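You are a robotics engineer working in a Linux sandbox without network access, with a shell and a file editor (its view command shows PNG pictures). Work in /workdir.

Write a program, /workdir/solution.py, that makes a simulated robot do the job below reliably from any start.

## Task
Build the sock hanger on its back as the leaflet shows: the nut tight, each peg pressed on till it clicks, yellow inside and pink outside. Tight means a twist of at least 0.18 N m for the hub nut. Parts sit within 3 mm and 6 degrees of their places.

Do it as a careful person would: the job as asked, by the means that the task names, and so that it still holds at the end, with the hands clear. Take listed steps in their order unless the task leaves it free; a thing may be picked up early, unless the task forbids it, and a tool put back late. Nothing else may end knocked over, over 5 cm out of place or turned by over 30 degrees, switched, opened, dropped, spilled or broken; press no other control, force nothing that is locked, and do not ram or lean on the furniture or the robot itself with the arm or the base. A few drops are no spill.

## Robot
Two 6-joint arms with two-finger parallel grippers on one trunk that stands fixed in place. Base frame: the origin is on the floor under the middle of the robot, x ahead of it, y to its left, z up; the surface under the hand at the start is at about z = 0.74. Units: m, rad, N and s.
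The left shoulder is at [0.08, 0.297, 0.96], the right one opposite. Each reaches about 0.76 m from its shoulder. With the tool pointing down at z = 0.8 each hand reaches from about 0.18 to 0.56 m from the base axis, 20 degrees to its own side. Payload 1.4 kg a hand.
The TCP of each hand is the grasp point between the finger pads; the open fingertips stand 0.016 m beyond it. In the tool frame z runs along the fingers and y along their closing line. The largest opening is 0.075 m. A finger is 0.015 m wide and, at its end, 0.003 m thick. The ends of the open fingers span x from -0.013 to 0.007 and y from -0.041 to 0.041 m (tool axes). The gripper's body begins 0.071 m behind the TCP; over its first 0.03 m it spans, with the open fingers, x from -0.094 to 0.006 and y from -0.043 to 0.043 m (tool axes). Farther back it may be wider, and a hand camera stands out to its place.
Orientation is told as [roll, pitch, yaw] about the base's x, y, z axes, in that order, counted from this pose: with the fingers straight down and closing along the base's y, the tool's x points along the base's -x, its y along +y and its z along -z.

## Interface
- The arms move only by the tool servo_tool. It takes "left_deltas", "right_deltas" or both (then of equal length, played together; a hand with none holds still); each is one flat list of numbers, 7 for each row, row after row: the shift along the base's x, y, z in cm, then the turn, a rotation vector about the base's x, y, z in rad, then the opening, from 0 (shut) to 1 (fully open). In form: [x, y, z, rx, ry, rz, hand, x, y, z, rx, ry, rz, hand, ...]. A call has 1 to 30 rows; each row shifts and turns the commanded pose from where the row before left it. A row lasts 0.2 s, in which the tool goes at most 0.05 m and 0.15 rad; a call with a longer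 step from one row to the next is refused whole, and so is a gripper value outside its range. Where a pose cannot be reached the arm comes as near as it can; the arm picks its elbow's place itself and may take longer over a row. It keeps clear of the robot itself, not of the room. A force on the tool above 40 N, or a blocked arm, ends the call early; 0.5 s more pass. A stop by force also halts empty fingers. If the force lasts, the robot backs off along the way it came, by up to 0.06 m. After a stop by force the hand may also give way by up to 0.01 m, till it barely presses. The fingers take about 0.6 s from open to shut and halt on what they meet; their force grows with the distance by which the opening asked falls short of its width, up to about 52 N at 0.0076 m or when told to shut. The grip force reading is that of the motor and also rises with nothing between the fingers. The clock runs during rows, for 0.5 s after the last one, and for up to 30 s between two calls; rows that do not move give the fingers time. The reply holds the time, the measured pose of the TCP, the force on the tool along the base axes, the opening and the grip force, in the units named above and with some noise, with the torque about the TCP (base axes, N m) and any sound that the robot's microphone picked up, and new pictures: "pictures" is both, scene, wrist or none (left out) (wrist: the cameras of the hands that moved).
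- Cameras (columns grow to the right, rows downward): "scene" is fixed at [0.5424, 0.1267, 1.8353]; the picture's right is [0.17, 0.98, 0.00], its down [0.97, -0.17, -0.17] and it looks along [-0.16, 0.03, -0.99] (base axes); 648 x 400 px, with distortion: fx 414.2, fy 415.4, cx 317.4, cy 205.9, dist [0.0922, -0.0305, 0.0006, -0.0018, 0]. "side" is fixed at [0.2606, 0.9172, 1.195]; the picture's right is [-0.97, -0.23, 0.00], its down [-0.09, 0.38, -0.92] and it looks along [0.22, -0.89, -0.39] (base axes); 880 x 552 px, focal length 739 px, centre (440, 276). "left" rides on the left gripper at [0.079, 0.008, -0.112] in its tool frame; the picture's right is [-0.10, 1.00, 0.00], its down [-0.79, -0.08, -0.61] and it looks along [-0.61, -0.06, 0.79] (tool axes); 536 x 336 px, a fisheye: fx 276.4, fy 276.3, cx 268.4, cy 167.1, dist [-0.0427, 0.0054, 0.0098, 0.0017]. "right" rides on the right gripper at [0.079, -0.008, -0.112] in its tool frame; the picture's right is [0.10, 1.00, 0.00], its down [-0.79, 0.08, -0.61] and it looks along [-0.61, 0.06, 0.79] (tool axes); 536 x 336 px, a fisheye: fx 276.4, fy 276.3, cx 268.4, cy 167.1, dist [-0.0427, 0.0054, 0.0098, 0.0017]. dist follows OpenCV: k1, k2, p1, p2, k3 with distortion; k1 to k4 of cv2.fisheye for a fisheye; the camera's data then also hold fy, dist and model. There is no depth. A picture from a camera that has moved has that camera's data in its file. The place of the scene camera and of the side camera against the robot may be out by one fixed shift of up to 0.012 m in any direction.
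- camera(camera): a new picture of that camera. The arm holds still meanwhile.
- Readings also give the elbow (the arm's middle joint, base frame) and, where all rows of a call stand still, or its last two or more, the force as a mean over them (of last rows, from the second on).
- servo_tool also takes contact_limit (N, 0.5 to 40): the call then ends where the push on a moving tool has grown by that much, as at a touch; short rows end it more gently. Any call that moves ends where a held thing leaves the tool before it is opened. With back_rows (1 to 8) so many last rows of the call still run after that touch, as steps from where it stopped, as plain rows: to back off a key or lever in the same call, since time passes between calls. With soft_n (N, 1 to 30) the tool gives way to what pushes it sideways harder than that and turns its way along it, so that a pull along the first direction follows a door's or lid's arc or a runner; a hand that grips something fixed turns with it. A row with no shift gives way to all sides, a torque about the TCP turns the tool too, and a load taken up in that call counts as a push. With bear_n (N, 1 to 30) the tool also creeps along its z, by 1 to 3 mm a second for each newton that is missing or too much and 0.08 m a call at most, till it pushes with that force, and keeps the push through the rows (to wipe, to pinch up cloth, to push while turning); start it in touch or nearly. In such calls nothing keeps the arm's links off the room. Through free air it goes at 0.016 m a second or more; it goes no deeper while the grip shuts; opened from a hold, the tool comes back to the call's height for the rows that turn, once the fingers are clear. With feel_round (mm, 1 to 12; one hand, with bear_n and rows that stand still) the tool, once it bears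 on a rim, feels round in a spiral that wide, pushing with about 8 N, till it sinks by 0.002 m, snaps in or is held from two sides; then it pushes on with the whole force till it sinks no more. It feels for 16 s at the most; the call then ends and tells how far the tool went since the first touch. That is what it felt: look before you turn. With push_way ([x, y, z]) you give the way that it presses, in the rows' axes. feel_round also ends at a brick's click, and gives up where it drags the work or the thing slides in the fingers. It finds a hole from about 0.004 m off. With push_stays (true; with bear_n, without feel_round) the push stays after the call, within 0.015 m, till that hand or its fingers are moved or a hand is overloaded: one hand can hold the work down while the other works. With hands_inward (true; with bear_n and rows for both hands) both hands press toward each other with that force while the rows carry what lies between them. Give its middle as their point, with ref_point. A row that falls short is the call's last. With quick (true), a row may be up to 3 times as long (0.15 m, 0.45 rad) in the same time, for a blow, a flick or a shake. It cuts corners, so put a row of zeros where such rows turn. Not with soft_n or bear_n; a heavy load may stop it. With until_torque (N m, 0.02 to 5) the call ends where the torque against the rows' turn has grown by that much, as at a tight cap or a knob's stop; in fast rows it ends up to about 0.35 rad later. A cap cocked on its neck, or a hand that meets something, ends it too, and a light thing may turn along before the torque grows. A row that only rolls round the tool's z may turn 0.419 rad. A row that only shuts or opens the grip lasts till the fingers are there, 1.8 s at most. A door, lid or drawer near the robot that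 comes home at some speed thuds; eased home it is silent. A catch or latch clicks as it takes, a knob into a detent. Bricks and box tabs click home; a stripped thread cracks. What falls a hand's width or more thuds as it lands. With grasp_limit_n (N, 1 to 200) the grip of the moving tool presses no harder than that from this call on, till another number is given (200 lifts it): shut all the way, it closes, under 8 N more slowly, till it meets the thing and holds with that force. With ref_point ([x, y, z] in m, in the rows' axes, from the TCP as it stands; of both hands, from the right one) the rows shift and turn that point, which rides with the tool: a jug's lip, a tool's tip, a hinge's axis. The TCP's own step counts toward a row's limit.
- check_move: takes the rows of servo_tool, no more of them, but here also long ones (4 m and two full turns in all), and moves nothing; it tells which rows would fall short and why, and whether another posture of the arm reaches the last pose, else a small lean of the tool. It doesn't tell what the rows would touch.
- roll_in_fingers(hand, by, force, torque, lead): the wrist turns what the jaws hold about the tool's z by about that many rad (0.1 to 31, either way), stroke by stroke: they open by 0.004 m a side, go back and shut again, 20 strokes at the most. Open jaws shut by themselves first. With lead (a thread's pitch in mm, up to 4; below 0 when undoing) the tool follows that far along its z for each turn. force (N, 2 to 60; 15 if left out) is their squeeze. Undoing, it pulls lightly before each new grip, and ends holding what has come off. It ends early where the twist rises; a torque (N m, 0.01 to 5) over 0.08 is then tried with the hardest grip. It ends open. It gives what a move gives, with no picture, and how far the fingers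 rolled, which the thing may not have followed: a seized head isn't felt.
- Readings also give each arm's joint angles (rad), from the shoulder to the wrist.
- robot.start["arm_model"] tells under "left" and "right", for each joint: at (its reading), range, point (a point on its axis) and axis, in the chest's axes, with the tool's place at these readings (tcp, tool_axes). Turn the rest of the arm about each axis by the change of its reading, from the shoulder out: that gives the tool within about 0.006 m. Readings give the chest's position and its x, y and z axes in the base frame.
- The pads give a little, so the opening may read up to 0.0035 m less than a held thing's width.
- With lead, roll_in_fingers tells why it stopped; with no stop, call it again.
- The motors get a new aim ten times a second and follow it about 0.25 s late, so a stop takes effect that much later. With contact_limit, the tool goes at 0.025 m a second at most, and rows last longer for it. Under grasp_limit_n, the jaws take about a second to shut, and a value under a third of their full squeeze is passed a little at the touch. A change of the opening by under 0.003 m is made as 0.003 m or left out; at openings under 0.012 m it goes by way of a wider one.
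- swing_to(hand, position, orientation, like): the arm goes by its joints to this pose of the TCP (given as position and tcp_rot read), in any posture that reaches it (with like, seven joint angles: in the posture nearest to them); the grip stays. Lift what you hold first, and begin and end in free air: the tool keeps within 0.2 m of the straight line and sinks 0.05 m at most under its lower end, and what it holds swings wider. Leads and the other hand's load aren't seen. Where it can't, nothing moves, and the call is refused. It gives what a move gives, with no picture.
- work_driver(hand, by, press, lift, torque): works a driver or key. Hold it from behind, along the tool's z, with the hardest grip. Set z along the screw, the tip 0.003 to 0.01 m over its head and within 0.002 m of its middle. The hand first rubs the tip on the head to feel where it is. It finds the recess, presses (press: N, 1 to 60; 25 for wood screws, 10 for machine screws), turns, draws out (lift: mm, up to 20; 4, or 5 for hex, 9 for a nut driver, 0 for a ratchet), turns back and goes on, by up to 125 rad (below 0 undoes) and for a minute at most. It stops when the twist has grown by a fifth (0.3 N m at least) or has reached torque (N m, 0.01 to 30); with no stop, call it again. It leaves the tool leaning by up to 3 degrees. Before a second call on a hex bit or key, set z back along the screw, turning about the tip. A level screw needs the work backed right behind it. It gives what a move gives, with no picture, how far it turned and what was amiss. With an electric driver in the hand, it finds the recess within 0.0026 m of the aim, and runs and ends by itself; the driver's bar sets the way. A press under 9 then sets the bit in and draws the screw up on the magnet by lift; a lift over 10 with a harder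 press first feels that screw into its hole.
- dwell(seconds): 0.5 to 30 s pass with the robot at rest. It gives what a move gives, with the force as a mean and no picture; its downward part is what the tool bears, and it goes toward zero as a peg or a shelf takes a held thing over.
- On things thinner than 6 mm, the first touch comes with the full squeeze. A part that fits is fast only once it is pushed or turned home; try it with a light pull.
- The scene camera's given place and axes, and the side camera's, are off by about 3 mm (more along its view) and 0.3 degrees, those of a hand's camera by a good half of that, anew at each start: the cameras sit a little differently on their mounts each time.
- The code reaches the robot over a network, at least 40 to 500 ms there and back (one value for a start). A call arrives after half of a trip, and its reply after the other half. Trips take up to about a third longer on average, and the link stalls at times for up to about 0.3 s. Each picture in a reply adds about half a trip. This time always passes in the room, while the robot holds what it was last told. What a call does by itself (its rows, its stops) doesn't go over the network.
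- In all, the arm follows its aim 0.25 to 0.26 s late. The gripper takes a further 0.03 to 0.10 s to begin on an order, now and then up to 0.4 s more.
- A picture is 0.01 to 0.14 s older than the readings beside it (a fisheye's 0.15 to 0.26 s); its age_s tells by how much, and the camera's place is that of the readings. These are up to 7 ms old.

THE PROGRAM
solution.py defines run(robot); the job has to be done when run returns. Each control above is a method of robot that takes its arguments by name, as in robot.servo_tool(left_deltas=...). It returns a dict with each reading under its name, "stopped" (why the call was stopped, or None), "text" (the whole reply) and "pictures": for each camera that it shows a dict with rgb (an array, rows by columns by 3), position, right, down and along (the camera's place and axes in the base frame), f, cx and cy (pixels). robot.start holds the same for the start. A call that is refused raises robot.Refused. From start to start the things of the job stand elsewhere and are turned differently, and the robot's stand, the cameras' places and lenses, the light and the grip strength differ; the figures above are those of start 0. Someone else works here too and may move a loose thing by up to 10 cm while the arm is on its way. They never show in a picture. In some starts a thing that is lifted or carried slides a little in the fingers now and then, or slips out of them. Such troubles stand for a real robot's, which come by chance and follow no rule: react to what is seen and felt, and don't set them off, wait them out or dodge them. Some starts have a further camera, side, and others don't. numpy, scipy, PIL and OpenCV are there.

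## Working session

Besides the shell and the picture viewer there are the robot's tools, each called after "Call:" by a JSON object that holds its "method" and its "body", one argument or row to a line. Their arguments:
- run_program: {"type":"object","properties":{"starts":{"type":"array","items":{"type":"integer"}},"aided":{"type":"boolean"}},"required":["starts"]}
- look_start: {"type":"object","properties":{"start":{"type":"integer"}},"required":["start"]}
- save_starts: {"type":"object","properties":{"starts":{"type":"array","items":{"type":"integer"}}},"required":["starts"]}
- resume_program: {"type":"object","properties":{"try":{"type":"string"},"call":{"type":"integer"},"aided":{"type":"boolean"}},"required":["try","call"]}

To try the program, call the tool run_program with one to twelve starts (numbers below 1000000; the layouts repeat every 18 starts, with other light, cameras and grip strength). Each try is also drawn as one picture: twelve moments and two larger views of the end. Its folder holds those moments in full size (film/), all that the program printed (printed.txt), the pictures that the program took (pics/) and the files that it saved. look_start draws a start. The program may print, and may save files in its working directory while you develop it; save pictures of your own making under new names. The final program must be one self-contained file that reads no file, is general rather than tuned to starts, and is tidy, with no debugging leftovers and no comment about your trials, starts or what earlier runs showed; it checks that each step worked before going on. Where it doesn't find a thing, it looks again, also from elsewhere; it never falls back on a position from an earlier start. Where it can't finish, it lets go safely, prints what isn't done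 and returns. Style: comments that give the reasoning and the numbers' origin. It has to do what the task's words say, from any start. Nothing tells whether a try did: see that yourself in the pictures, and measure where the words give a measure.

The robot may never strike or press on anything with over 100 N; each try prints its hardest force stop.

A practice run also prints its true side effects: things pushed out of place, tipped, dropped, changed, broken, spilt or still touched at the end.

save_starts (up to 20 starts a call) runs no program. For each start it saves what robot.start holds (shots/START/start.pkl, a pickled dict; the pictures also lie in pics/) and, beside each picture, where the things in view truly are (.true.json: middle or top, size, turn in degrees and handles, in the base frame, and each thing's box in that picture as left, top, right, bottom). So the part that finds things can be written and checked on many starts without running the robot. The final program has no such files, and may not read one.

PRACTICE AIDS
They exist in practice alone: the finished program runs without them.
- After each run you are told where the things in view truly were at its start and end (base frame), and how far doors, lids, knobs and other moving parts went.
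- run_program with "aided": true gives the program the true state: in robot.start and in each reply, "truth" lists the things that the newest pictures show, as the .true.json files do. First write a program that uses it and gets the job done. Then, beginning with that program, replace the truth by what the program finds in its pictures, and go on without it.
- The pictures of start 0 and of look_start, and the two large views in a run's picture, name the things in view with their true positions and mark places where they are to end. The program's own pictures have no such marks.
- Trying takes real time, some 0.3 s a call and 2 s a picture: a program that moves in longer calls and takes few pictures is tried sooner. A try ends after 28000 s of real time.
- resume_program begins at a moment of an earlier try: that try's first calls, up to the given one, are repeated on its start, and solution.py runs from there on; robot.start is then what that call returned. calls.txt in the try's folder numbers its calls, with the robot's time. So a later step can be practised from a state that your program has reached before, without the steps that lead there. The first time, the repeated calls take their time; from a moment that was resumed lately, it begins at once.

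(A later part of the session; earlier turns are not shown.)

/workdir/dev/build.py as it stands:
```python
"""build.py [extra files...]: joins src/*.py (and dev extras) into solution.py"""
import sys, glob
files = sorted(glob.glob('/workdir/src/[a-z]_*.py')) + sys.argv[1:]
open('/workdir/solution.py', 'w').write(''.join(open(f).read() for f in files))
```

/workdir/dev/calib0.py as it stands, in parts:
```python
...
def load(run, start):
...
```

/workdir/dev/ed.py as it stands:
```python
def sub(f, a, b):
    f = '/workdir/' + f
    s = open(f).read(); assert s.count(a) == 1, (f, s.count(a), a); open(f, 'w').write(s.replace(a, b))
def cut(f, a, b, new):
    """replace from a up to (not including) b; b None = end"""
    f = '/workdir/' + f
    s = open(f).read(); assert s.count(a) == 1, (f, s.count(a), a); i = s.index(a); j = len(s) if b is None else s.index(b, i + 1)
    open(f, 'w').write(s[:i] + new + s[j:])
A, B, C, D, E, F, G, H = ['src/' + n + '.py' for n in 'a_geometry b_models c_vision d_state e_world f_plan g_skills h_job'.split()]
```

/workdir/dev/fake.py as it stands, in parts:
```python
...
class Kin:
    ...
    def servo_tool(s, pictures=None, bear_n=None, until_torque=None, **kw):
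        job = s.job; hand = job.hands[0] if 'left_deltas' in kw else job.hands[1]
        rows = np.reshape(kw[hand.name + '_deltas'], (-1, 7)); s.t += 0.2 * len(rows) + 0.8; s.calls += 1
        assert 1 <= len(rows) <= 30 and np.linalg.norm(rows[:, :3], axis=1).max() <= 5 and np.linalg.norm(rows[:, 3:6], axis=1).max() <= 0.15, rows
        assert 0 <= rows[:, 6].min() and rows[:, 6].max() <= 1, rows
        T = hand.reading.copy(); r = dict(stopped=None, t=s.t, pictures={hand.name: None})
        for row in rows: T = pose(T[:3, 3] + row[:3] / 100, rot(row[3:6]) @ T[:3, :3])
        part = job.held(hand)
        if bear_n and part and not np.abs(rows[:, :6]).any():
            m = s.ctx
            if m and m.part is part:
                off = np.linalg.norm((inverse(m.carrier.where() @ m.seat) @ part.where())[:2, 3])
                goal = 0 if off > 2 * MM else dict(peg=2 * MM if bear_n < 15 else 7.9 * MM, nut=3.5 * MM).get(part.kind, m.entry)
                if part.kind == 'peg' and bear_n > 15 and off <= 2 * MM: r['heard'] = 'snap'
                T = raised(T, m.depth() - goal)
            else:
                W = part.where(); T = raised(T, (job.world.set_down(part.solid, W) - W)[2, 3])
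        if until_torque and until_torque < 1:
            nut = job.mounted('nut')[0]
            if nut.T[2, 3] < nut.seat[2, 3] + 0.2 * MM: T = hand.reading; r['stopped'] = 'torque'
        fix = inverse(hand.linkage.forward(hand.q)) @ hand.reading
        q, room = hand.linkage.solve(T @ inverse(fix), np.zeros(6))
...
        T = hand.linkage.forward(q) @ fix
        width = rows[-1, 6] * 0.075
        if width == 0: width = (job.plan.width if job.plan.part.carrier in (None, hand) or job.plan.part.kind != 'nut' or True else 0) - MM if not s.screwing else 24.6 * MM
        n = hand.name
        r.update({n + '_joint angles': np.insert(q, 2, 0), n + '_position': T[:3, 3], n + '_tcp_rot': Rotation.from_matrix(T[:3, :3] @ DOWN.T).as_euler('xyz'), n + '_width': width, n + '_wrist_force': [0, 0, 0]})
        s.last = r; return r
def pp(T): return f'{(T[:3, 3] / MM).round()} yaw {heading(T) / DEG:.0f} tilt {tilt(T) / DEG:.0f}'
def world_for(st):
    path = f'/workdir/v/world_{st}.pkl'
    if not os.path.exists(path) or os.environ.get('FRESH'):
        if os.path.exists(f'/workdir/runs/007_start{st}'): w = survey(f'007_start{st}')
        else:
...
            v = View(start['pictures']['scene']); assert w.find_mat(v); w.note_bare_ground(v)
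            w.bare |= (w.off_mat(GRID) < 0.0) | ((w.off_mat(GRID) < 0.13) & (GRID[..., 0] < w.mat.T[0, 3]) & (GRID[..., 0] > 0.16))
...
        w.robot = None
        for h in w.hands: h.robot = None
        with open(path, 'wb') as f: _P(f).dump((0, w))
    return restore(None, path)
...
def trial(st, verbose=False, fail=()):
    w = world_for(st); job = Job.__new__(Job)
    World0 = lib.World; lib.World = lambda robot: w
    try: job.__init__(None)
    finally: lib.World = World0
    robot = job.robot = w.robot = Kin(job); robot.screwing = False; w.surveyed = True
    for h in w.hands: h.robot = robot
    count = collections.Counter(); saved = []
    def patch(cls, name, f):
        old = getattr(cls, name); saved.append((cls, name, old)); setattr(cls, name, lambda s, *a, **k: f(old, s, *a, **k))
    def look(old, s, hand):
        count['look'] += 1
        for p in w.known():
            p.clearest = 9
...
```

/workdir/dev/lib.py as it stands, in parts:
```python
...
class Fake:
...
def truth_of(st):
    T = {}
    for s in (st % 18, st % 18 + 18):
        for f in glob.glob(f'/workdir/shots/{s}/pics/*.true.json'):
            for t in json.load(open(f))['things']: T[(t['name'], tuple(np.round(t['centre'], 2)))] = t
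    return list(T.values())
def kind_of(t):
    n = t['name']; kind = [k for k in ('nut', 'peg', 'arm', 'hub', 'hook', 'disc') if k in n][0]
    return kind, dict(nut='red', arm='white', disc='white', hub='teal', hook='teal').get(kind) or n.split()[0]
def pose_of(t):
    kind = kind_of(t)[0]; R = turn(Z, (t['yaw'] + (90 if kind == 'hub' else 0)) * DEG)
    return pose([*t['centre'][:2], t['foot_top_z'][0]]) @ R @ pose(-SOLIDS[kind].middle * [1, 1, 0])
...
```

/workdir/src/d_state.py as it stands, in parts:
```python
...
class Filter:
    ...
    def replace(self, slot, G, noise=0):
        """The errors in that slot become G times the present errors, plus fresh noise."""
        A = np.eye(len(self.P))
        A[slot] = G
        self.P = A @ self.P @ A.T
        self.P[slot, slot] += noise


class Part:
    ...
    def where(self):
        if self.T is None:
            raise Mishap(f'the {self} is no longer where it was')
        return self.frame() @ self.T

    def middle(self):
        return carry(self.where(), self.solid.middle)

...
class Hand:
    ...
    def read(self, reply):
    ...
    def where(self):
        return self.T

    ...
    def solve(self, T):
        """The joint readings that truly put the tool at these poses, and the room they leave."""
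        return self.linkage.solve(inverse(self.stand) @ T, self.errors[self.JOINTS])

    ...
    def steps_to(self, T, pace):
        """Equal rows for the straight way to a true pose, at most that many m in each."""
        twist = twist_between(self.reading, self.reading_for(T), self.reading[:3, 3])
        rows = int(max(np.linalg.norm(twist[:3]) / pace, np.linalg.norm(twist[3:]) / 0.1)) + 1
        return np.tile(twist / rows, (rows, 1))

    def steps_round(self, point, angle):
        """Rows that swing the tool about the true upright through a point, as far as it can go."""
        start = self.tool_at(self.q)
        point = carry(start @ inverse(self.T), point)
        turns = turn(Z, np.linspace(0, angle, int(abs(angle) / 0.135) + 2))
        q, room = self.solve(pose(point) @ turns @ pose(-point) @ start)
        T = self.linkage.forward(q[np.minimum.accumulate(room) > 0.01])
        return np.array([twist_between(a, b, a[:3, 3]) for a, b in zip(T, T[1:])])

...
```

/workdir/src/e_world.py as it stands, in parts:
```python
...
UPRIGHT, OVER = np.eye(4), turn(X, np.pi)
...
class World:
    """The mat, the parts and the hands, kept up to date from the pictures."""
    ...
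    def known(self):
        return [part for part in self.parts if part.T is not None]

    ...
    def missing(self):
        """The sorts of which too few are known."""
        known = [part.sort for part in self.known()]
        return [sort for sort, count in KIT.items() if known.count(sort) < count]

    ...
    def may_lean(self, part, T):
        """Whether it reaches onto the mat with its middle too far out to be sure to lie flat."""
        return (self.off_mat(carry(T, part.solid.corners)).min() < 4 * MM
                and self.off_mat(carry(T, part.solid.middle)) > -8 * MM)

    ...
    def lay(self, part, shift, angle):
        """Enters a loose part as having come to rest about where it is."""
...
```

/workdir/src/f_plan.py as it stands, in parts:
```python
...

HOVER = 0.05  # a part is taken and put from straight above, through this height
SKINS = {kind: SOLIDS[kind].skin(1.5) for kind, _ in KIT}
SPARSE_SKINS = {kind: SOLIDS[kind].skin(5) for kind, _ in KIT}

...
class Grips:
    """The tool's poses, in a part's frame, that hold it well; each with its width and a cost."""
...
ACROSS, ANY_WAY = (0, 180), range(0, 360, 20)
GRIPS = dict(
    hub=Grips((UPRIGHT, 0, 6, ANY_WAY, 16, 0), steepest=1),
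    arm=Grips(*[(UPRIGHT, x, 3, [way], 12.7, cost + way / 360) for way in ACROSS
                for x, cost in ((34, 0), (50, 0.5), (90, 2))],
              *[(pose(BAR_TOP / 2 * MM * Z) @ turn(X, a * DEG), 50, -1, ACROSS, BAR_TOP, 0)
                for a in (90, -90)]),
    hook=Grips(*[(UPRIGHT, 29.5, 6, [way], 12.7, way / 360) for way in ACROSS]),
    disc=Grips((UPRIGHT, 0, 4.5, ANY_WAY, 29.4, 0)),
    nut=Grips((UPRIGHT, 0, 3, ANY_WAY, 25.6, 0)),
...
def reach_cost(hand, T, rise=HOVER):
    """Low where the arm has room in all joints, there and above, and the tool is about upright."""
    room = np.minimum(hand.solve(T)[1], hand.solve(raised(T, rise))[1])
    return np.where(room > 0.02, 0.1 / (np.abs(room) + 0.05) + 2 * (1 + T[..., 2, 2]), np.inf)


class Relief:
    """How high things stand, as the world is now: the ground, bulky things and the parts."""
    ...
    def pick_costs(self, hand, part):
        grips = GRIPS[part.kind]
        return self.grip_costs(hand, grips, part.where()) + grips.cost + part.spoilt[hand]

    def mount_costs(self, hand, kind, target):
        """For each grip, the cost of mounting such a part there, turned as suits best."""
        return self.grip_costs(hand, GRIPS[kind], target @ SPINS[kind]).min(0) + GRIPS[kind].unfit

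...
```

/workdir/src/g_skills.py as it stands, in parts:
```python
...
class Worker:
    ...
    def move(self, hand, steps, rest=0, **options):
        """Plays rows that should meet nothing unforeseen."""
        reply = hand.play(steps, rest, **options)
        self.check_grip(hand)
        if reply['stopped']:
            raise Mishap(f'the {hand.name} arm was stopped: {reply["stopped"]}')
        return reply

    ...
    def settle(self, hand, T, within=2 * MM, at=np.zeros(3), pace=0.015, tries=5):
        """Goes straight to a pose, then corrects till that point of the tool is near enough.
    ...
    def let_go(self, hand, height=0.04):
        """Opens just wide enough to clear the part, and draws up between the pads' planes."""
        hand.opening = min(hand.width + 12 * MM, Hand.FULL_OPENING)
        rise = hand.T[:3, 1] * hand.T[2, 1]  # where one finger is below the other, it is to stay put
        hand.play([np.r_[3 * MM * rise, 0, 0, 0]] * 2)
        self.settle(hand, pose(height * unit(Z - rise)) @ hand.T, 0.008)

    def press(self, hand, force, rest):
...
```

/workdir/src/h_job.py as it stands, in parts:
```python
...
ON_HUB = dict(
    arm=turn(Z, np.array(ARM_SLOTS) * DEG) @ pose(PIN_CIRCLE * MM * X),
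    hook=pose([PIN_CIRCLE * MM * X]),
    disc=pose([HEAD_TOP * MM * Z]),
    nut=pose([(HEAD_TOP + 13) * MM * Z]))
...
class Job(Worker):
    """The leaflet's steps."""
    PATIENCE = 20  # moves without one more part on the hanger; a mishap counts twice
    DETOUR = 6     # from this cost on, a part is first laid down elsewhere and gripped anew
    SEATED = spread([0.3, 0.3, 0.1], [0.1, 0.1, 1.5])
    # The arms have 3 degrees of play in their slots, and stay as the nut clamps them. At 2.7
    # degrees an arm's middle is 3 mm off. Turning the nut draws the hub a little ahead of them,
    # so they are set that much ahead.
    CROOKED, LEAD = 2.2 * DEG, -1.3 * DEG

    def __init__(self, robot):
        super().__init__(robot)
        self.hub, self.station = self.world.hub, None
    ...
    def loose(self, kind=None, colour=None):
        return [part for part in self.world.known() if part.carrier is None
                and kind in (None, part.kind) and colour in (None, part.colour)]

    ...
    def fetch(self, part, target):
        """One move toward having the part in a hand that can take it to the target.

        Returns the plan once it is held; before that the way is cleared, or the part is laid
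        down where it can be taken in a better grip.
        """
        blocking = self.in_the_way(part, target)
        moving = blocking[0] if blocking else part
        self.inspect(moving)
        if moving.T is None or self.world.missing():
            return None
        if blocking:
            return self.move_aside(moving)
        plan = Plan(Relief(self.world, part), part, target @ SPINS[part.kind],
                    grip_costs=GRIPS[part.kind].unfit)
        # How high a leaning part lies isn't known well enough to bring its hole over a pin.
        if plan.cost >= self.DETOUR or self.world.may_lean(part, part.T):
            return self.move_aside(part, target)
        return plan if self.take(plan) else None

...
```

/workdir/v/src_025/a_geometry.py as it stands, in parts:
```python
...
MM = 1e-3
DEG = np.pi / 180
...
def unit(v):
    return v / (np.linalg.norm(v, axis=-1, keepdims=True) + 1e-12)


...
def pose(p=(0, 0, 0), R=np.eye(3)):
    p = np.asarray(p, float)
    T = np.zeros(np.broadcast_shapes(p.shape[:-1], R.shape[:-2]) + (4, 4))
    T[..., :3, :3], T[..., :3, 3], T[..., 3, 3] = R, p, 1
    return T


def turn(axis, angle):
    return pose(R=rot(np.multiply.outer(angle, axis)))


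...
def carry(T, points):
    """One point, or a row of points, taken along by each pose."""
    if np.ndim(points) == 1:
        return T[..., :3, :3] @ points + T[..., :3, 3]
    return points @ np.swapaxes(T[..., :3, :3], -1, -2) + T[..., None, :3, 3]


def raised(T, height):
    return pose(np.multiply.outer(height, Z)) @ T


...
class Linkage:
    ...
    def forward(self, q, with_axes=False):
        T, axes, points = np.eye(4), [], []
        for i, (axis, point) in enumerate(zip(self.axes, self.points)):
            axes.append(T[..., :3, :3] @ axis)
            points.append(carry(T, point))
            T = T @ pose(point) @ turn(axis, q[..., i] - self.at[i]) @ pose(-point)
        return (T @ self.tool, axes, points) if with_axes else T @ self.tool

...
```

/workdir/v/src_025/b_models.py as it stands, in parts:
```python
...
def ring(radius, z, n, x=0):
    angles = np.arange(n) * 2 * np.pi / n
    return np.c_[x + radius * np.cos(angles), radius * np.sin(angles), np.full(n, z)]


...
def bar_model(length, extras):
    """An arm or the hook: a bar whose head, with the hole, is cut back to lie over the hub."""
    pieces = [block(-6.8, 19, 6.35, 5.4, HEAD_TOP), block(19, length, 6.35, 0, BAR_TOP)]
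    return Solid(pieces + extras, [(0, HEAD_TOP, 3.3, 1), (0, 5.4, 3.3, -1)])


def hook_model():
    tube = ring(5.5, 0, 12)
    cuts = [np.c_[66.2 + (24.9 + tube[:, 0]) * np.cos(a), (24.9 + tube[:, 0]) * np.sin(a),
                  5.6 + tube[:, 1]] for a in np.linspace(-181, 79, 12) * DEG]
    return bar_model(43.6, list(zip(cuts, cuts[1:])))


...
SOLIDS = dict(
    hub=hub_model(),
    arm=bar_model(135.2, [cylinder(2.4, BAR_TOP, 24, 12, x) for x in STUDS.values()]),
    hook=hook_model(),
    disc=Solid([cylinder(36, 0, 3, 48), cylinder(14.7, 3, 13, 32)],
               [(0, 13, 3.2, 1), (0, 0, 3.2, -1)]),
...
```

```bash
cd /workdir/dev; grep -h '^007' /tmp/f1.txt /tmp/f2.txt | cut -c1-330; python - <<'EOF'
from ed import *
sub('dev/fake.py', "if room < 0: print('   (short', hand.name, round(float(room), 3), T[:3, 3], ')')", "if room < 0: print('   (short', hand.name, round(float(room), 3), T[:3, 3], q, [f.name for f in traceback.extract_stack()[-8:-2]], ')')")
EOF
python fake.py 4 2>&1 | uniq | cut -c1-200; python fake.py 5 2>&1 | uniq | cut -c1-200;  python fake.py 6 2>&1 | uniq | grep -B1 short | cut -c1-200; python fake.py 2 2>&1 | uniq | grep -B1 short | cut -c1-200
```

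```text
007_start1 | 31s | 16 | shift | [-2.63 -5.73  0.5 ] | yellow peg d=[1.3  0.71 0.  ] yaw -21 tilt 0/0
007_start2 | 31s | 16 | shift | [-1.49 -1.62  0.5 ] | white arm d=[-10.86  -0.79  -0.5 ] yaw -179 tilt 0/0
007_start4 | 29s | 16 | shift | [0.09 0.21 0.5 ] | white arm d=[ 3.5  -3.74  9.77] yaw 2 tilt 6/90 | pink peg d=[-1.98 -0.05 -0.  ] yaw 34 tilt 0/0 | pink peg d=[ 1.12  1.7  -0.  ] yaw -10 tilt 0/0
007_start5 | 25s | 16 | shift | [5.69 5.88 0.5 ]
007_start6 | 27s | 16 | shift | [3.95 6.46 0.5 ] | yellow peg d=[-2.15 -0.14 -0.  ] yaw 27 tilt 0/0 | pink peg d=[-2.77 -0.05  0.  ] yaw 18 tilt 0/0 | pink peg d=[-5.69 -0.07  0.01] yaw -34 tilt 0/0
007_start9 | 28s | 14 | shift | [ 5.35 -0.53  0.5 ] | MISSING hanger hook [0.455, -0.245, 0.755] | MISSING yellow hanger peg [0.38, -0.345, 0.78] | white arm d=[ 2.73  0.23 -0.5 ] yaw -180 tilt 0/0 | yellow peg d=[ 4.4  -0.45  0.01] yaw 4 tilt 0/0 | pink peg d=[ 2.24 -0.26  0.  ] yaw -18 tilt 0/0 | pink peg d=[ 4.57 -1.18  0.  ]
007_start10 | 13s | 16 | shift | [-1.73  1.03  0.5 ] | white arm d=[ 0.42 -0.02 -6.14] yaw -0 tilt 90/0 | white arm d=[-1.28 -4.99 -0.51] yaw -0 tilt 0/0 | teal hook d=[-0.67 -4.73 -0.2 ] yaw -0 tilt 0/0 | yellow peg d=[-1.68 -4.47  0.  ] yaw 2 tilt 0/0 | yellow peg d=[-1.45 -5.1   0.  ] yaw 4 tilt 0/0 | pink peg d=[-1.4  -4.92 
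007_start11 | 17s | 16 | shift | [ 2.21 -2.01  0.5 ]
007_start15 | 15s | 16 | shift | [2.59 6.44 0.5 ] | yellow peg d=[ 1.63 -1.88  0.  ] yaw 22 tilt 0/0 | pink peg d=[-0.7  -0.71  0.  ] yaw -23 tilt 0/0 | pink peg d=[-2.25 -1.76 -0.  ] yaw 37 tilt 0/0
007_start16 | 20s | 16 | shift | [7.98 2.25 0.5 ] | yellow peg d=[ 0.67  0.18 -0.  ] yaw -52 tilt 0/0 | pink peg d=[-1.04  0.83  0.  ] yaw 27 tilt 0/0
  take teal hub right cost 0.9 at [564. -59. 747.] yaw -29 tilt 0 lean 34 w 16 to [497.  80. 747.] yaw 0 tilt 0
  take white arm left cost 1.4 at [350. 216. 743.] yaw -83 tilt 6 lean 9 w 13 to [391. 354. 747.] yaw -71 tilt 0
  take white arm left cost 0.8 at [391. 354. 747.] yaw -71 tilt 0 lean 0 w 13 to [479.  60. 747.] yaw -135 tilt 0
  take white arm left cost 1.2 at [409. 175. 747.] yaw 0 tilt 0 lean 26 w 13 to [517.  99. 747.] yaw 45 tilt 0
  take white arm right cost 2.0 at [ 390. -210.  747.] yaw 10 tilt 0 lean 9 w 13 to [ 341. -104.  740.] yaw 90 tilt 0
  take white arm left cost 1.3 at [ 342. -104.  740.] yaw 90 tilt 0 lean 9 w 13 to [479.  99. 747.] yaw 135 tilt 0
  take white arm right cost 2.4 at [ 487. -146.  747.] yaw -1 tilt 0 lean 9 w 13 to [ 337. -123.  740.] yaw -82 tilt 0
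  take white arm left cost 1.3 at [ 338. -123.  740.] yaw -82 tilt 0 lean 26 w 13 to [517.  60. 747.] yaw -45 tilt 0
Trying again, since the teal hook is out of reach.
4 mat x 0.51 ['put in the hook', 'put on the clamp disc', 'put on the nut', 'tighten the nut', 'press on the yellow pegs', 'press on the pink pegs', 'look the hanger over'] sim 238 calls 123 cpu 10 {'
  take teal hub left cost 0.4 at [536.  94. 747.] yaw 1 tilt 0 lean 17 w 16 to [502. 105. 747.] yaw 0 tilt 0
  take white arm left cost 0.8 at [388. 133. 747.] yaw -84 tilt 0 lean 0 w 13 to [483.  87. 747.] yaw -135 tilt 0
  take white arm right cost 1.8 at [ 383. -127.  747.] yaw -86 tilt 0 lean 9 w 13 to [413. -46. 747.] yaw -72 tilt 0
  take white arm left cost 1.2 at [413. -46. 747.] yaw -72 tilt 0 lean 26 w 13 to [521.  87. 747.] yaw -45 tilt 0
  take white disc left cost 0.9 at [605. 210. 747.] yaw 1 tilt 0 lean 26 w 29 to [617. 315. 747.] yaw -38 tilt 0
  take white arm left cost 1.0 at [415. 181. 747.] yaw 0 tilt 0 lean 17 w 13 to [521. 125. 747.] yaw 45 tilt 0
  take white arm right cost 2.4 at [ 492. -156.  747.] yaw 10 tilt 0 lean 17 w 13 to [ 427. -172.  747.] yaw 95 tilt 0
  take white arm left cost 1.7 at [ 428. -172.  747.] yaw 95 tilt 0 lean 26 w 13 to [482. 125. 747.] yaw 135 tilt 0
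Trying again, since the teal hook is out of reach.
5 mat x 0.52 ['put in the hook', 'put on the clamp disc', 'put on the nut', 'tighten the nut', 'press on the yellow pegs', 'press on the pink pegs', 'look the hanger over'] sim 226 calls 121 cpu 11 {'
  take red nut left cost 1.6 at [542. 430. 747.] yaw -3 tilt 0 lean 17 w 26 to [402.  16. 777.] yaw 170 tilt 0
   (short left -0.053 [0.4  0.02 0.84] [0.53 1.2  0.59 1.53 1.34 0.89] ['<lambda>', 'mount_next', 'mount', 'let_go', 'settle', 'move'] )
Trying again, since the left arm falls short.
   (short left -0.09 [0.41 0.01 0.88] [0.53 1.15 0.54 1.53 1.34 0.89] ['trial', 'build', 'retire', 'let_go', 'settle', 'move'] )
Trying again, since the left arm falls short.
   (short left -0.01 [0.43 0.   0.87] [0.53 1.15 0.54 1.53 1.34 0.89] ['<module>', 'trial', 'build', 'retire', 'let_go'] )
   (short left -0.054 [0.42 0.   0.89] [0.53 1.12 0.54 1.53 1.34 0.89] ['trial', 'build', 'retire', 'let_go', 'settle', 'move'] )
  take red nut left cost 1.3 at [531. 365. 747.] yaw -1 tilt 0 lean 17 w 26 to [396.  18. 777.] yaw 150 tilt 0
   (short left -0.031 [0.4  0.01 0.84] [0.58 1.22 0.54 1.53 1.37 0.62] ['<lambda>', 'mount_next', 'mount', 'let_go', 'settle', 'move'] )
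```

Call:
{"method": "look_start", "body": {
  "start": 4
}}

```text
t: 0.0
left_position: [0.3102, 0.1233, 0.9909]
left_tcp_rot: [-0.002, 0.002, -0.002]
left_wrist_force: [-0.7, 0.3, -0.7]
left_torque: [-0.01, 0.01, -0.06]
left_width: 0.075
left_gripper_force: 0.1
left_joint angles: [0.539, 0.274, 0.0, 1.47, 1.398, 1.567, 0.538]
left_elbow: [0.1389, 0.2531, 1.2141]
right_position: [0.2715, -0.4489, 0.9625]
right_tcp_rot: [-0.009, 0.002, -0.003]
right_wrist_force: [1.4, -0.5, 1.0]
right_torque: [0.0, 0.01, 0.0]
right_width: 0.075
right_gripper_force: 0.1
right_joint angles: [-0.524, 0.091, 0.0, 1.801, 1.248, 1.58, -0.52]
right_elbow: [0.098, -0.3219, 1.223]
chest position: [0.0001, 0.0002, 0.96]
chest axes: [[1.0, 0.0, 0.0], [0.0, 1.0, 0.0], [0.0, 0.0, 1.0]]
pictures: runs/027_start4/pics/000_scene.png, runs/027_start4/pics/000_right.png, runs/027_start4/pics/000_left.png, runs/027_start4/pics/000_side.png
```

View /workdir/runs/027_start4/pics/000_scene.png

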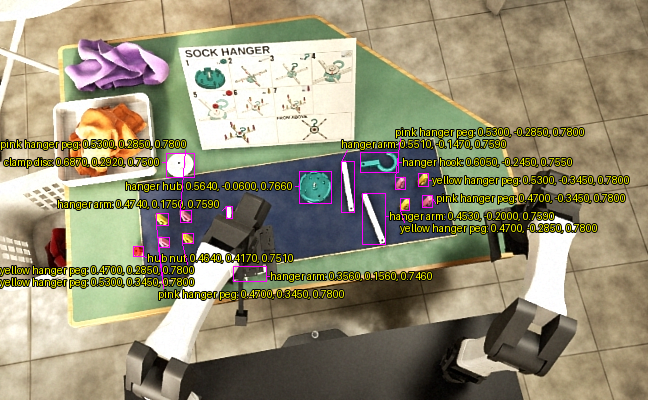

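```bash
cd /workdir/dev; cat > /tmp/t4.py <<'EOF'
import sys; sys.path.insert(0,'/workdir/dev')
from fake import *
for st in (4,5):
    job = trial(st); w = job.world
    hook = job.loose('hook')[0]; print(pp(hook.where()), 'lean', w.may_lean(hook, hook.T), 'station', pp(job.station))
    r = Relief(w, hook); tgt = job.hub.where() @ ON_HUB['hook'][0]
    for h in job.hands:
        print(h.name, 'pick', r.pick_costs(h, hook).reshape(2,-1)); print('reach', reach_cost(h, hook.where() @ GRIPS['hook'].T).reshape(2,-1))
        print('mount', r.mount_costs(h, 'hook', tgt).reshape(2,-1))
print(job.hands[0].linkage.range, job.hands[1].linkage.range)
EOF
python /tmp/t4.py | grep -v '^Try\|take'; python - <<'EOF'
import sys; sys.path.insert(0,'/workdir/dev')
from lib import *
for st in range(18):
    print(st, *[f"{kind_of(t)[0]} {t['centre'][:2]} y{t['yaw']:.0f} t{t['tilt']:.0f}" for t in truth_of(st) if kind_of(t)[0] in ('hook','disc','nut')], sep=' | ')
EOF
```

```text
[ 605. -200.  747.] yaw -89 tilt 0 lean False station [497.  80. 747.] yaw 0 tilt 0
left pick [[inf inf inf inf inf inf inf inf inf inf inf inf inf]
 [inf inf inf inf inf inf inf inf inf inf inf inf inf]]
reach [[inf inf inf inf inf inf inf inf inf inf inf inf inf]
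 [inf inf inf inf inf inf inf inf inf inf inf inf inf]]
mount [[ inf  inf  inf 1.06 1.8   inf  inf  inf  inf  inf  inf  inf  inf]
 [ inf  inf  inf  inf  inf  inf  inf  inf  inf  inf  inf  inf  inf]]
right pick [[inf inf inf inf inf inf inf inf inf inf inf inf inf]
 [inf inf inf inf inf inf inf inf inf inf inf inf inf]]
reach [[inf inf inf inf inf inf inf inf inf inf inf inf inf]
 [inf inf inf inf inf inf inf inf inf inf inf inf inf]]
mount [[inf inf inf inf inf inf inf inf inf inf inf inf inf]
 [inf inf inf inf inf inf inf inf inf inf inf inf inf]]
[ 610. -195.  747.] yaw -89 tilt 0 lean False station [502. 105. 747.] yaw 0 tilt 0
left pick [[inf inf inf inf inf inf inf inf inf inf inf inf inf]
 [inf inf inf inf inf inf inf inf inf inf inf inf inf]]
reach [[inf inf inf inf inf inf inf inf inf inf inf inf inf]
 [inf inf inf inf inf inf inf inf inf inf inf inf inf]]
mount [[ inf  inf  inf 1.01 1.02  inf  inf  inf  inf  inf  inf  inf  inf]
 [ inf  inf  inf  inf  inf  inf  inf  inf  inf  inf  inf  inf  inf]]
right pick [[inf inf inf inf inf inf inf inf inf inf inf inf inf]
 [inf inf inf inf inf inf inf inf inf inf inf inf inf]]
reach [[inf inf inf inf inf inf inf inf inf inf inf inf inf]
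 [inf inf inf inf inf inf inf inf inf inf inf inf inf]]
mount [[inf inf inf inf inf inf inf inf inf inf inf inf inf]
 [inf inf inf inf inf inf inf inf inf inf inf inf inf]]
[[-2.58  3.02]
 [-1.54  2.06]
 [ 0.03  3.05]
 [-1.54  1.54]
 [ 0.03  3.11]
 [-2.06  2.06]] [[-2.58  3.02]
 [-1.54  2.06]
 [ 0.03  3.05]
 [-1.54  1.54]
 [ 0.03  3.11]
 [-2.06  2.06]]
0 | hook [0.556, -0.16] y73 t0 | disc [0.647, 0.386] y-11 t0 | nut [0.544, 0.386] y-84 t0
1 | hook [0.543, -0.258] y-40 t0 | disc [0.555, 0.115] y-90 t0 | nut [0.528, 0.308] y-123 t0
2 | hook [0.576, -0.265] y-171 t8 | disc [0.588, 0.273] y152 t6 | nut [0.533, 0.365] y95 t0
3 | hook [0.438, -0.159] y17 t0 | disc [0.455, 0.215] y-90 t0 | nut [0.31, 0.427] y-176 t0
4 | hook [0.605, -0.245] y-90 t0 | disc [0.687, 0.292] y166 t6 | nut [0.465, 0.417] y29 t36
5 | hook [0.605, -0.245] y-90 t0 | disc [0.6, 0.204] y5 t0 | nut [0.574, 0.372] y72 t0
6 | hook [0.505, -0.195] y-90 t0 | disc [0.505, 0.265] y-90 t0 | nut [0.539, 0.421] y176 t0
7 | hook [0.555, -0.345] y-90 t0 | disc [0.555, 0.115] y-90 t0 | nut [0.549, 0.193] y135 t0
8 | hook [0.555, -0.295] y-90 t0 | disc [0.555, 0.165] y-90 t0 | nut [0.443, 0.367] y-17 t36
9 | hook [0.455, -0.245] y-90 t0 | disc [0.452, 0.239] y-178 t0 | nut [0.261, 0.303] y-2 t0
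10 | hook [0.532, -0.213] y-175 t0 | disc [0.505, 0.265] y-90 t0 | nut [0.47, 0.466] y-120 t43
11 | hook [0.508, -0.143] y-88 t0 | disc [0.505, 0.265] y-90 t0 | nut [0.309, 0.374] y102 t0
12 | hook [0.555, -0.195] y-90 t0 | disc [0.555, 0.265] y-90 t0 | nut [0.49, 0.469] y93 t30
13 | hook [0.455, -0.345] y-90 t0 | disc [0.455, 0.115] y-90 t0 | nut [0.48, 0.298] y81 t0
14 | hook [0.505, -0.295] y-90 t0 | disc [0.505, 0.165] y-90 t0 | nut [0.515, 0.252] y-170 t0
15 | hook [0.505, -0.195] y-90 t0 | disc [0.507, 0.29] y98 t0 | nut [0.307, 0.423] y-54 t0
16 | hook [0.439, -0.198] y-90 t0 | disc [0.442, 0.262] y-90 t0 | nut [0.446, 0.399] y-111 t0
17 | hook [0.543, -0.296] y-89 t0 | disc [0.537, 0.163] y-89 t0 | nut [0.512, 0.313] y-127 t0
```

```bash
cd /workdir/dev; python - <<'EOF'
from ed import *
sub(B, """def hook_model():
    tube = ring(5.5, 0, 12)
    cuts = [np.c_[66.2 + (24.9 + tube[:, 0]) * np.cos(a), (24.9 + tube[:, 0]) * np.sin(a),
                  5.6 + tube[:, 1]] for a in np.linspace(-181, 79, 12) * DEG]
    return bar_model(43.6, list(zip(cuts, cuts[1:])))
""", """def on_bow(degrees):
    \"\"\"A pose on the ground below the hook's bow, with x along the bow.\"\"\"
    return pose(66.2 * MM * X) @ turn(Z, (degrees + 90) * DEG) @ pose(-24.9 * MM * Y)


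def hook_model():
    tube = (ring(5.5, 0, 12)[:, [2, 0, 1]] + 5.6 * Z) * MM
    cuts = list(carry(on_bow(np.linspace(-181, 79, 12)), tube) / MM)
    return bar_model(43.6, list(zip(cuts, cuts[1:])))
""")
sub(F, """    hook=Grips(*[(UPRIGHT, 29.5, 6, [way], 12.7, way / 360) for way in ACROSS]),
""", """    hook=Grips(*[(UPRIGHT, 29.5, 6, [way], 12.7, way / 360) for way in ACROSS],
               *[(on_bow(a), 0, 1.5, ACROSS, 12, DETOUR) for a in (-90, -45, 0, 45)]),
""")
sub(F, """HOVER = 0.05  # a part is taken and put from straight above, through this height
""", """HOVER = 0.05  # a part is taken and put from straight above, through this height
DETOUR = 6    # from this cost on, a part is first laid down elsewhere and gripped anew
""")
sub(H, """    DETOUR = 6     # from this cost on, a part is first laid down elsewhere and gripped anew
""", "")
s = open('/workdir/' + H).read().replace('self.DETOUR', 'DETOUR'); open('/workdir/' + H, 'w').write(s)
sub(D, """        q, room = self.solve(pose(point) @ turns @ pose(-point) @ start)
        T = self.linkage.forward(q[np.minimum.accumulate(room) > 0.01])
""", """        way = pose(point) @ turns @ pose(-point) @ start
        q, room = self.solve(way)
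        room = np.minimum(room, self.solve(raised(way, 0.02))[1])  # it has to get away upward
        T = self.linkage.forward(q[np.minimum.accumulate(room) > 0.01])
""")
sub(G, """        self.settle(hand, pose(height * unit(Z - rise)) @ hand.T, 0.008)
""", """        self.move(hand, hand.steps_to(pose(height * unit(Z - rise)) @ hand.T, 0.015))
""")
sub('dev/fake.py', """            start = pickle.load(open(f'/workdir/shots/{st}/start.pkl', 'rb')); w = World(Fake(start))""", """            start = pickle.load(open(f'/workdir/shots/{st + 18 * (st == 7)}/start.pkl', 'rb')); w = World(Fake(start))""")
sub('dev/fake.py', """    w = world_for(st); job""", """    w = world_for(st)
    for t in truth_of(st):
        if kind_of(t) in w.missing() and min(np.linalg.norm(p.middle() - t['centre']) for p in w.known()) > 0.03:
            p = next(p for p in w.parts if p.sort == kind_of(t) and p.T is None); p.T = pose_of(t); w.lay(p, 1, 1)
    job""")
EOF
python - <<'EOF'
import sys; sys.path.insert(0,'/workdir/dev')
from lib import *
s = SOLIDS['hook']; print(len(s.points), s.middle/MM, s.corners.min(0)/MM, s.corners.max(0)/MM, s.pieces[2][:3]/MM)
EOF
(timeout 570 python fake.py 2 4 5 6 > /tmp/f1.txt 2>&1 &  timeout 570 python fake.py 7 9 > /tmp/f2.txt 2>&1; wait); grep -v '^007' /tmp/f1.txt /tmp/f2.txt -h | uniq | cut -c1-260
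```

```text
1150 [44.75 -0.25  8.3 ] [ -6.8  -30.34   0.  ] [96.3  29.84 16.6 ] [[46.8   0.34  5.6 ]
 [46.07  0.35  8.35]
 [44.05  0.39 10.36]]
   (short left -0.031 [0.4  0.01 0.84] [0.58 1.22 0.54 1.53 1.37 0.62] ['build', '<lambda>', 'mount_next', 'mount', 'let_go', 'move'] )
2 mat x 0.41 [] sim 929 calls 450 cpu 23 {'look': 121, 'take': 18, 'mount': 15, 'aside hook+': 1, 'aside disc+': 1, 'stroke': 16, 'angle': 3.5, 'straightened': 4}
  take teal hook right cost 9.2 at [ 605. -200.  747.] yaw -89 tilt 0 lean 26 w 12 to [405. -66. 747.] yaw -46 tilt 0
  take red nut left cost -9.5 at [498.  79. 777.] yaw -40 tilt 0 lean 17 w 26 to [497.  80. 777.] yaw -130 tilt 0
  take red nut left cost -9.6 at [497.  80. 777.] yaw -130 tilt 0 lean 17 w 26 to [497.  80. 777.] yaw 140 tilt 0
4 mat x 0.51 [] sim 1064 calls 509 cpu 33 {'look': 139, 'take': 24, 'aside arm+': 3, 'mount': 15, 'aside hook+': 1, 'aside disc+': 1, 'aside nut+': 1, 'stroke': 16, 'angle': 3.5, 'straightened': 4}
  take teal hook right cost 9.1 at [ 610. -195.  747.] yaw -89 tilt 0 lean 26 w 12 to [454. -23. 747.] yaw -57 tilt 0
   (short right -0.003 [0.45 0.05 0.86] [ 0.72  1.14  0.54  1.21  1.54 -0.05] ['<lambda>', 'engage', 'engage', 'approach', 'go', 'move'] )
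  take red nut left cost -9.5 at [502. 106. 777.] yaw -40 tilt 0 lean 9 w 26 to [502. 105. 777.] yaw -130 tilt 0
   (short right -0.003 [0.45 0.05 0.86] [ 0.72  1.14  0.54  1.21  1.55 -0.05] ['<lambda>', 'engage', 'engage', 'approach', 'go', 'move'] )
   (short right -0.004 [0.42 0.02 0.89] [ 0.72  1.08  0.54  1.43  1.55 -0.06] ['<lambda>', 'engage', 'engage', 'approach', 'go', 'move'] )
  take red nut left cost -9.6 at [502. 106. 777.] yaw -130 tilt 0 lean 9 w 26 to [502. 105. 777.] yaw 140 tilt 0
5 mat x 0.52 [] sim 1000 calls 487 cpu 18 {'take': 22, 'look': 132, 'mount': 15, 'aside arm+': 2, 'aside disc': 1, 'aside hook+': 1, 'stroke': 16, 'angle': 3.5, 'straightened': 4}
   (short left -0.053 [0.4  0.02 0.84] [0.53 1.2  0.59 1.53 1.34 0.89] ['build', '<lambda>', 'mount_next', 'mount', 'let_go', 'move'] )
6 mat x 0.42 [] sim 913 calls 433 cpu 13 {'look': 115, 'take': 16, 'mount': 15, 'stroke': 16, 'angle': 3.5, 'straightened': 4}
  take red nut right cost -3.7 at [ 457. -158.  777.] yaw -110 tilt 0 lean 9 w 26 to [ 457. -158.  777.] yaw -20 tilt 0
   (short left -0.0 [ 0.41 -0.11  0.86] [0.86 1.15 0.54 1.16 1.6  0.08] ['<lambda>', 'engage', 'engage', 'approach', 'go', 'move'] )
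   (short left -0.0 [ 0.38 -0.08  0.89] [0.87 1.08 0.54 1.38 1.58 0.08] ['<lambda>', 'engage', 'engage', 'approach', 'go', 'move'] )
  take red nut right cost -9.8 at [ 457. -158.  777.] yaw -20 tilt 0 lean 9 w 26 to [ 457. -158.  777.] yaw 70 tilt 0
   (short left -0.0 [ 0.38 -0.08  0.89] [0.87 1.08 0.54 1.38 1.58 0.08] ['<lambda>', 'engage', 'engage', 'approach', 'go', 'move'] )
7 mat x 0.47 [] sim 979 calls 476 cpu 29 {'look': 130, 'take': 21, 'mount': 15, 'aside arm+': 1, 'aside disc+': 1, 'aside nut+': 1, 'stroke': 16, 'angle': 3.5, 'straightened': 4}
9 mat x 0.37 [] sim 916 calls 441 cpu 25 {'look': 118, 'take': 17, 'mount': 15, 'aside arm+': 1, 'stroke': 16, 'angle': 3.5, 'straightened': 4}
```

```bash
cd /workdir/dev; python - <<'EOF'
from ed import *
sub(D, """        room = np.minimum(room, self.solve(raised(way, 0.02))[1])  # it has to get away upward
        T = self.linkage.forward(q[np.minimum.accumulate(room) > 0.01])
""", """        room = np.minimum(room, self.solve(raised(way, 0.04))[1])  # it has to get away upward
        T = self.linkage.forward(q[:1 + (np.minimum.accumulate(room[1:]) > 0.01).sum()])
""")
EOF
(FAIL='(1,3,6,8,10,12,13,20)' timeout 570 python fake.py 2 4 6 > /tmp/f1.txt 2>&1 &  FAIL='(2,5,7,9,11,14,18,19,20)' timeout 570 python fake.py 3 5 13 > /tmp/f2.txt 2>&1; wait); grep -v '^007' /tmp/f1.txt /tmp/f2.txt -h | uniq -c | cut -c1-260
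```

```text
      8 Trying again, since test.
      1 2 mat x 0.41 [] sim 1187 calls 571 cpu 43 {'look': 168, 'take': 26, 'mount': 23, 'aside hook+': 1, 'aside disc+': 1, 'stroke': 16, 'angle': 3.5, 'straightened': 4}
      3 Trying again, since test.
      1   take teal hook right cost 9.2 at [ 605. -200.  747.] yaw -89 tilt 0 lean 26 w 12 to [405. -66. 747.] yaw -46 tilt 0
      4 Trying again, since test.
      1   take red nut left cost -9.5 at [498.  79. 777.] yaw 60 tilt 0 lean 17 w 26 to [497.  80. 777.] yaw -30 tilt 0
      1 Trying again, since test.
      1   take red nut left cost -9.6 at [497.  80. 777.] yaw -30 tilt 0 lean 17 w 26 to [497.  80. 777.] yaw -120 tilt 0
      1 4 mat x 0.51 [] sim 1280 calls 628 cpu 47 {'look': 186, 'take': 32, 'aside arm+': 3, 'mount': 23, 'aside hook+': 1, 'aside disc+': 1, 'aside nut+': 1, 'stroke': 16, 'angle': 3.5, 'straightened': 4}
      8 Trying again, since test.
      1 6 mat x 0.42 [] sim 1153 calls 552 cpu 37 {'look': 162, 'take': 24, 'mount': 23, 'stroke': 16, 'angle': 3.5, 'straightened': 4}
      9 Trying again, since test.
      1 3 mat x 0.36 [] sim 1196 calls 578 cpu 45 {'look': 172, 'take': 26, 'mount': 24, 'aside nut+': 1, 'stroke': 16, 'angle': 3.5, 'straightened': 4}
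      2 Trying again, since test.
      1   take teal hook right cost 9.1 at [ 610. -195.  747.] yaw -89 tilt 0 lean 26 w 12 to [454. -23. 747.] yaw -57 tilt 0
      4 Trying again, since test.
      1    (short right -0.003 [0.45 0.05 0.86] [ 0.72  1.14  0.54  1.21  1.54 -0.05] ['<lambda>', 'engage', 'engage', 'approach', 'go', 'move'] )
      1   take red nut left cost -9.5 at [502. 106. 777.] yaw 40 tilt 0 lean 9 w 26 to [502. 105. 777.] yaw -50 tilt 0
      1    (short right -0.003 [0.45 0.05 0.86] [ 0.72  1.14  0.54  1.21  1.55 -0.05] ['<lambda>', 'engage', 'engage', 'approach', 'go', 'move'] )
      2 Trying again, since test.
      1    (short right -0.004 [0.42 0.02 0.89] [ 0.72  1.08  0.54  1.43  1.55 -0.06] ['mount', '<lambda>', 'engage', 'approach', 'go', 'move'] )
      1 Trying again, since test.
      1   take red nut left cost -9.6 at [502. 106. 777.] yaw -50 tilt 0 lean 9 w 26 to [502. 105. 777.] yaw -140 tilt 0
      1 5 mat x 0.52 [] sim 1260 calls 622 cpu 46 {'take': 31, 'look': 186, 'mount': 24, 'aside arm+': 2, 'aside disc': 1, 'aside hook+': 1, 'stroke': 16, 'angle': 3.5, 'straightened': 4}
      9 Trying again, since test.
      1 13 mat x 0.35 [] sim 1207 calls 588 cpu 39 {'look': 175, 'aside arm': 1, 'take': 27, 'mount': 24, 'aside nut+': 1, 'stroke': 16, 'angle': 3.5, 'straightened': 4}
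```

```bash
cd /workdir/dev; python build.py rec.py main3.py; python -c "import ast;ast.parse(open('/workdir/solution.py').read())"; rm -rf /workdir/v/src_028; cp -r /workdir/src /workdir/v/src_028; df -h /workdir | tail -1; du -sh /workdir/runs
```

```text
/dev/vda        252G  4.3G   77G   6% /
1.3G	/workdir/runs
```

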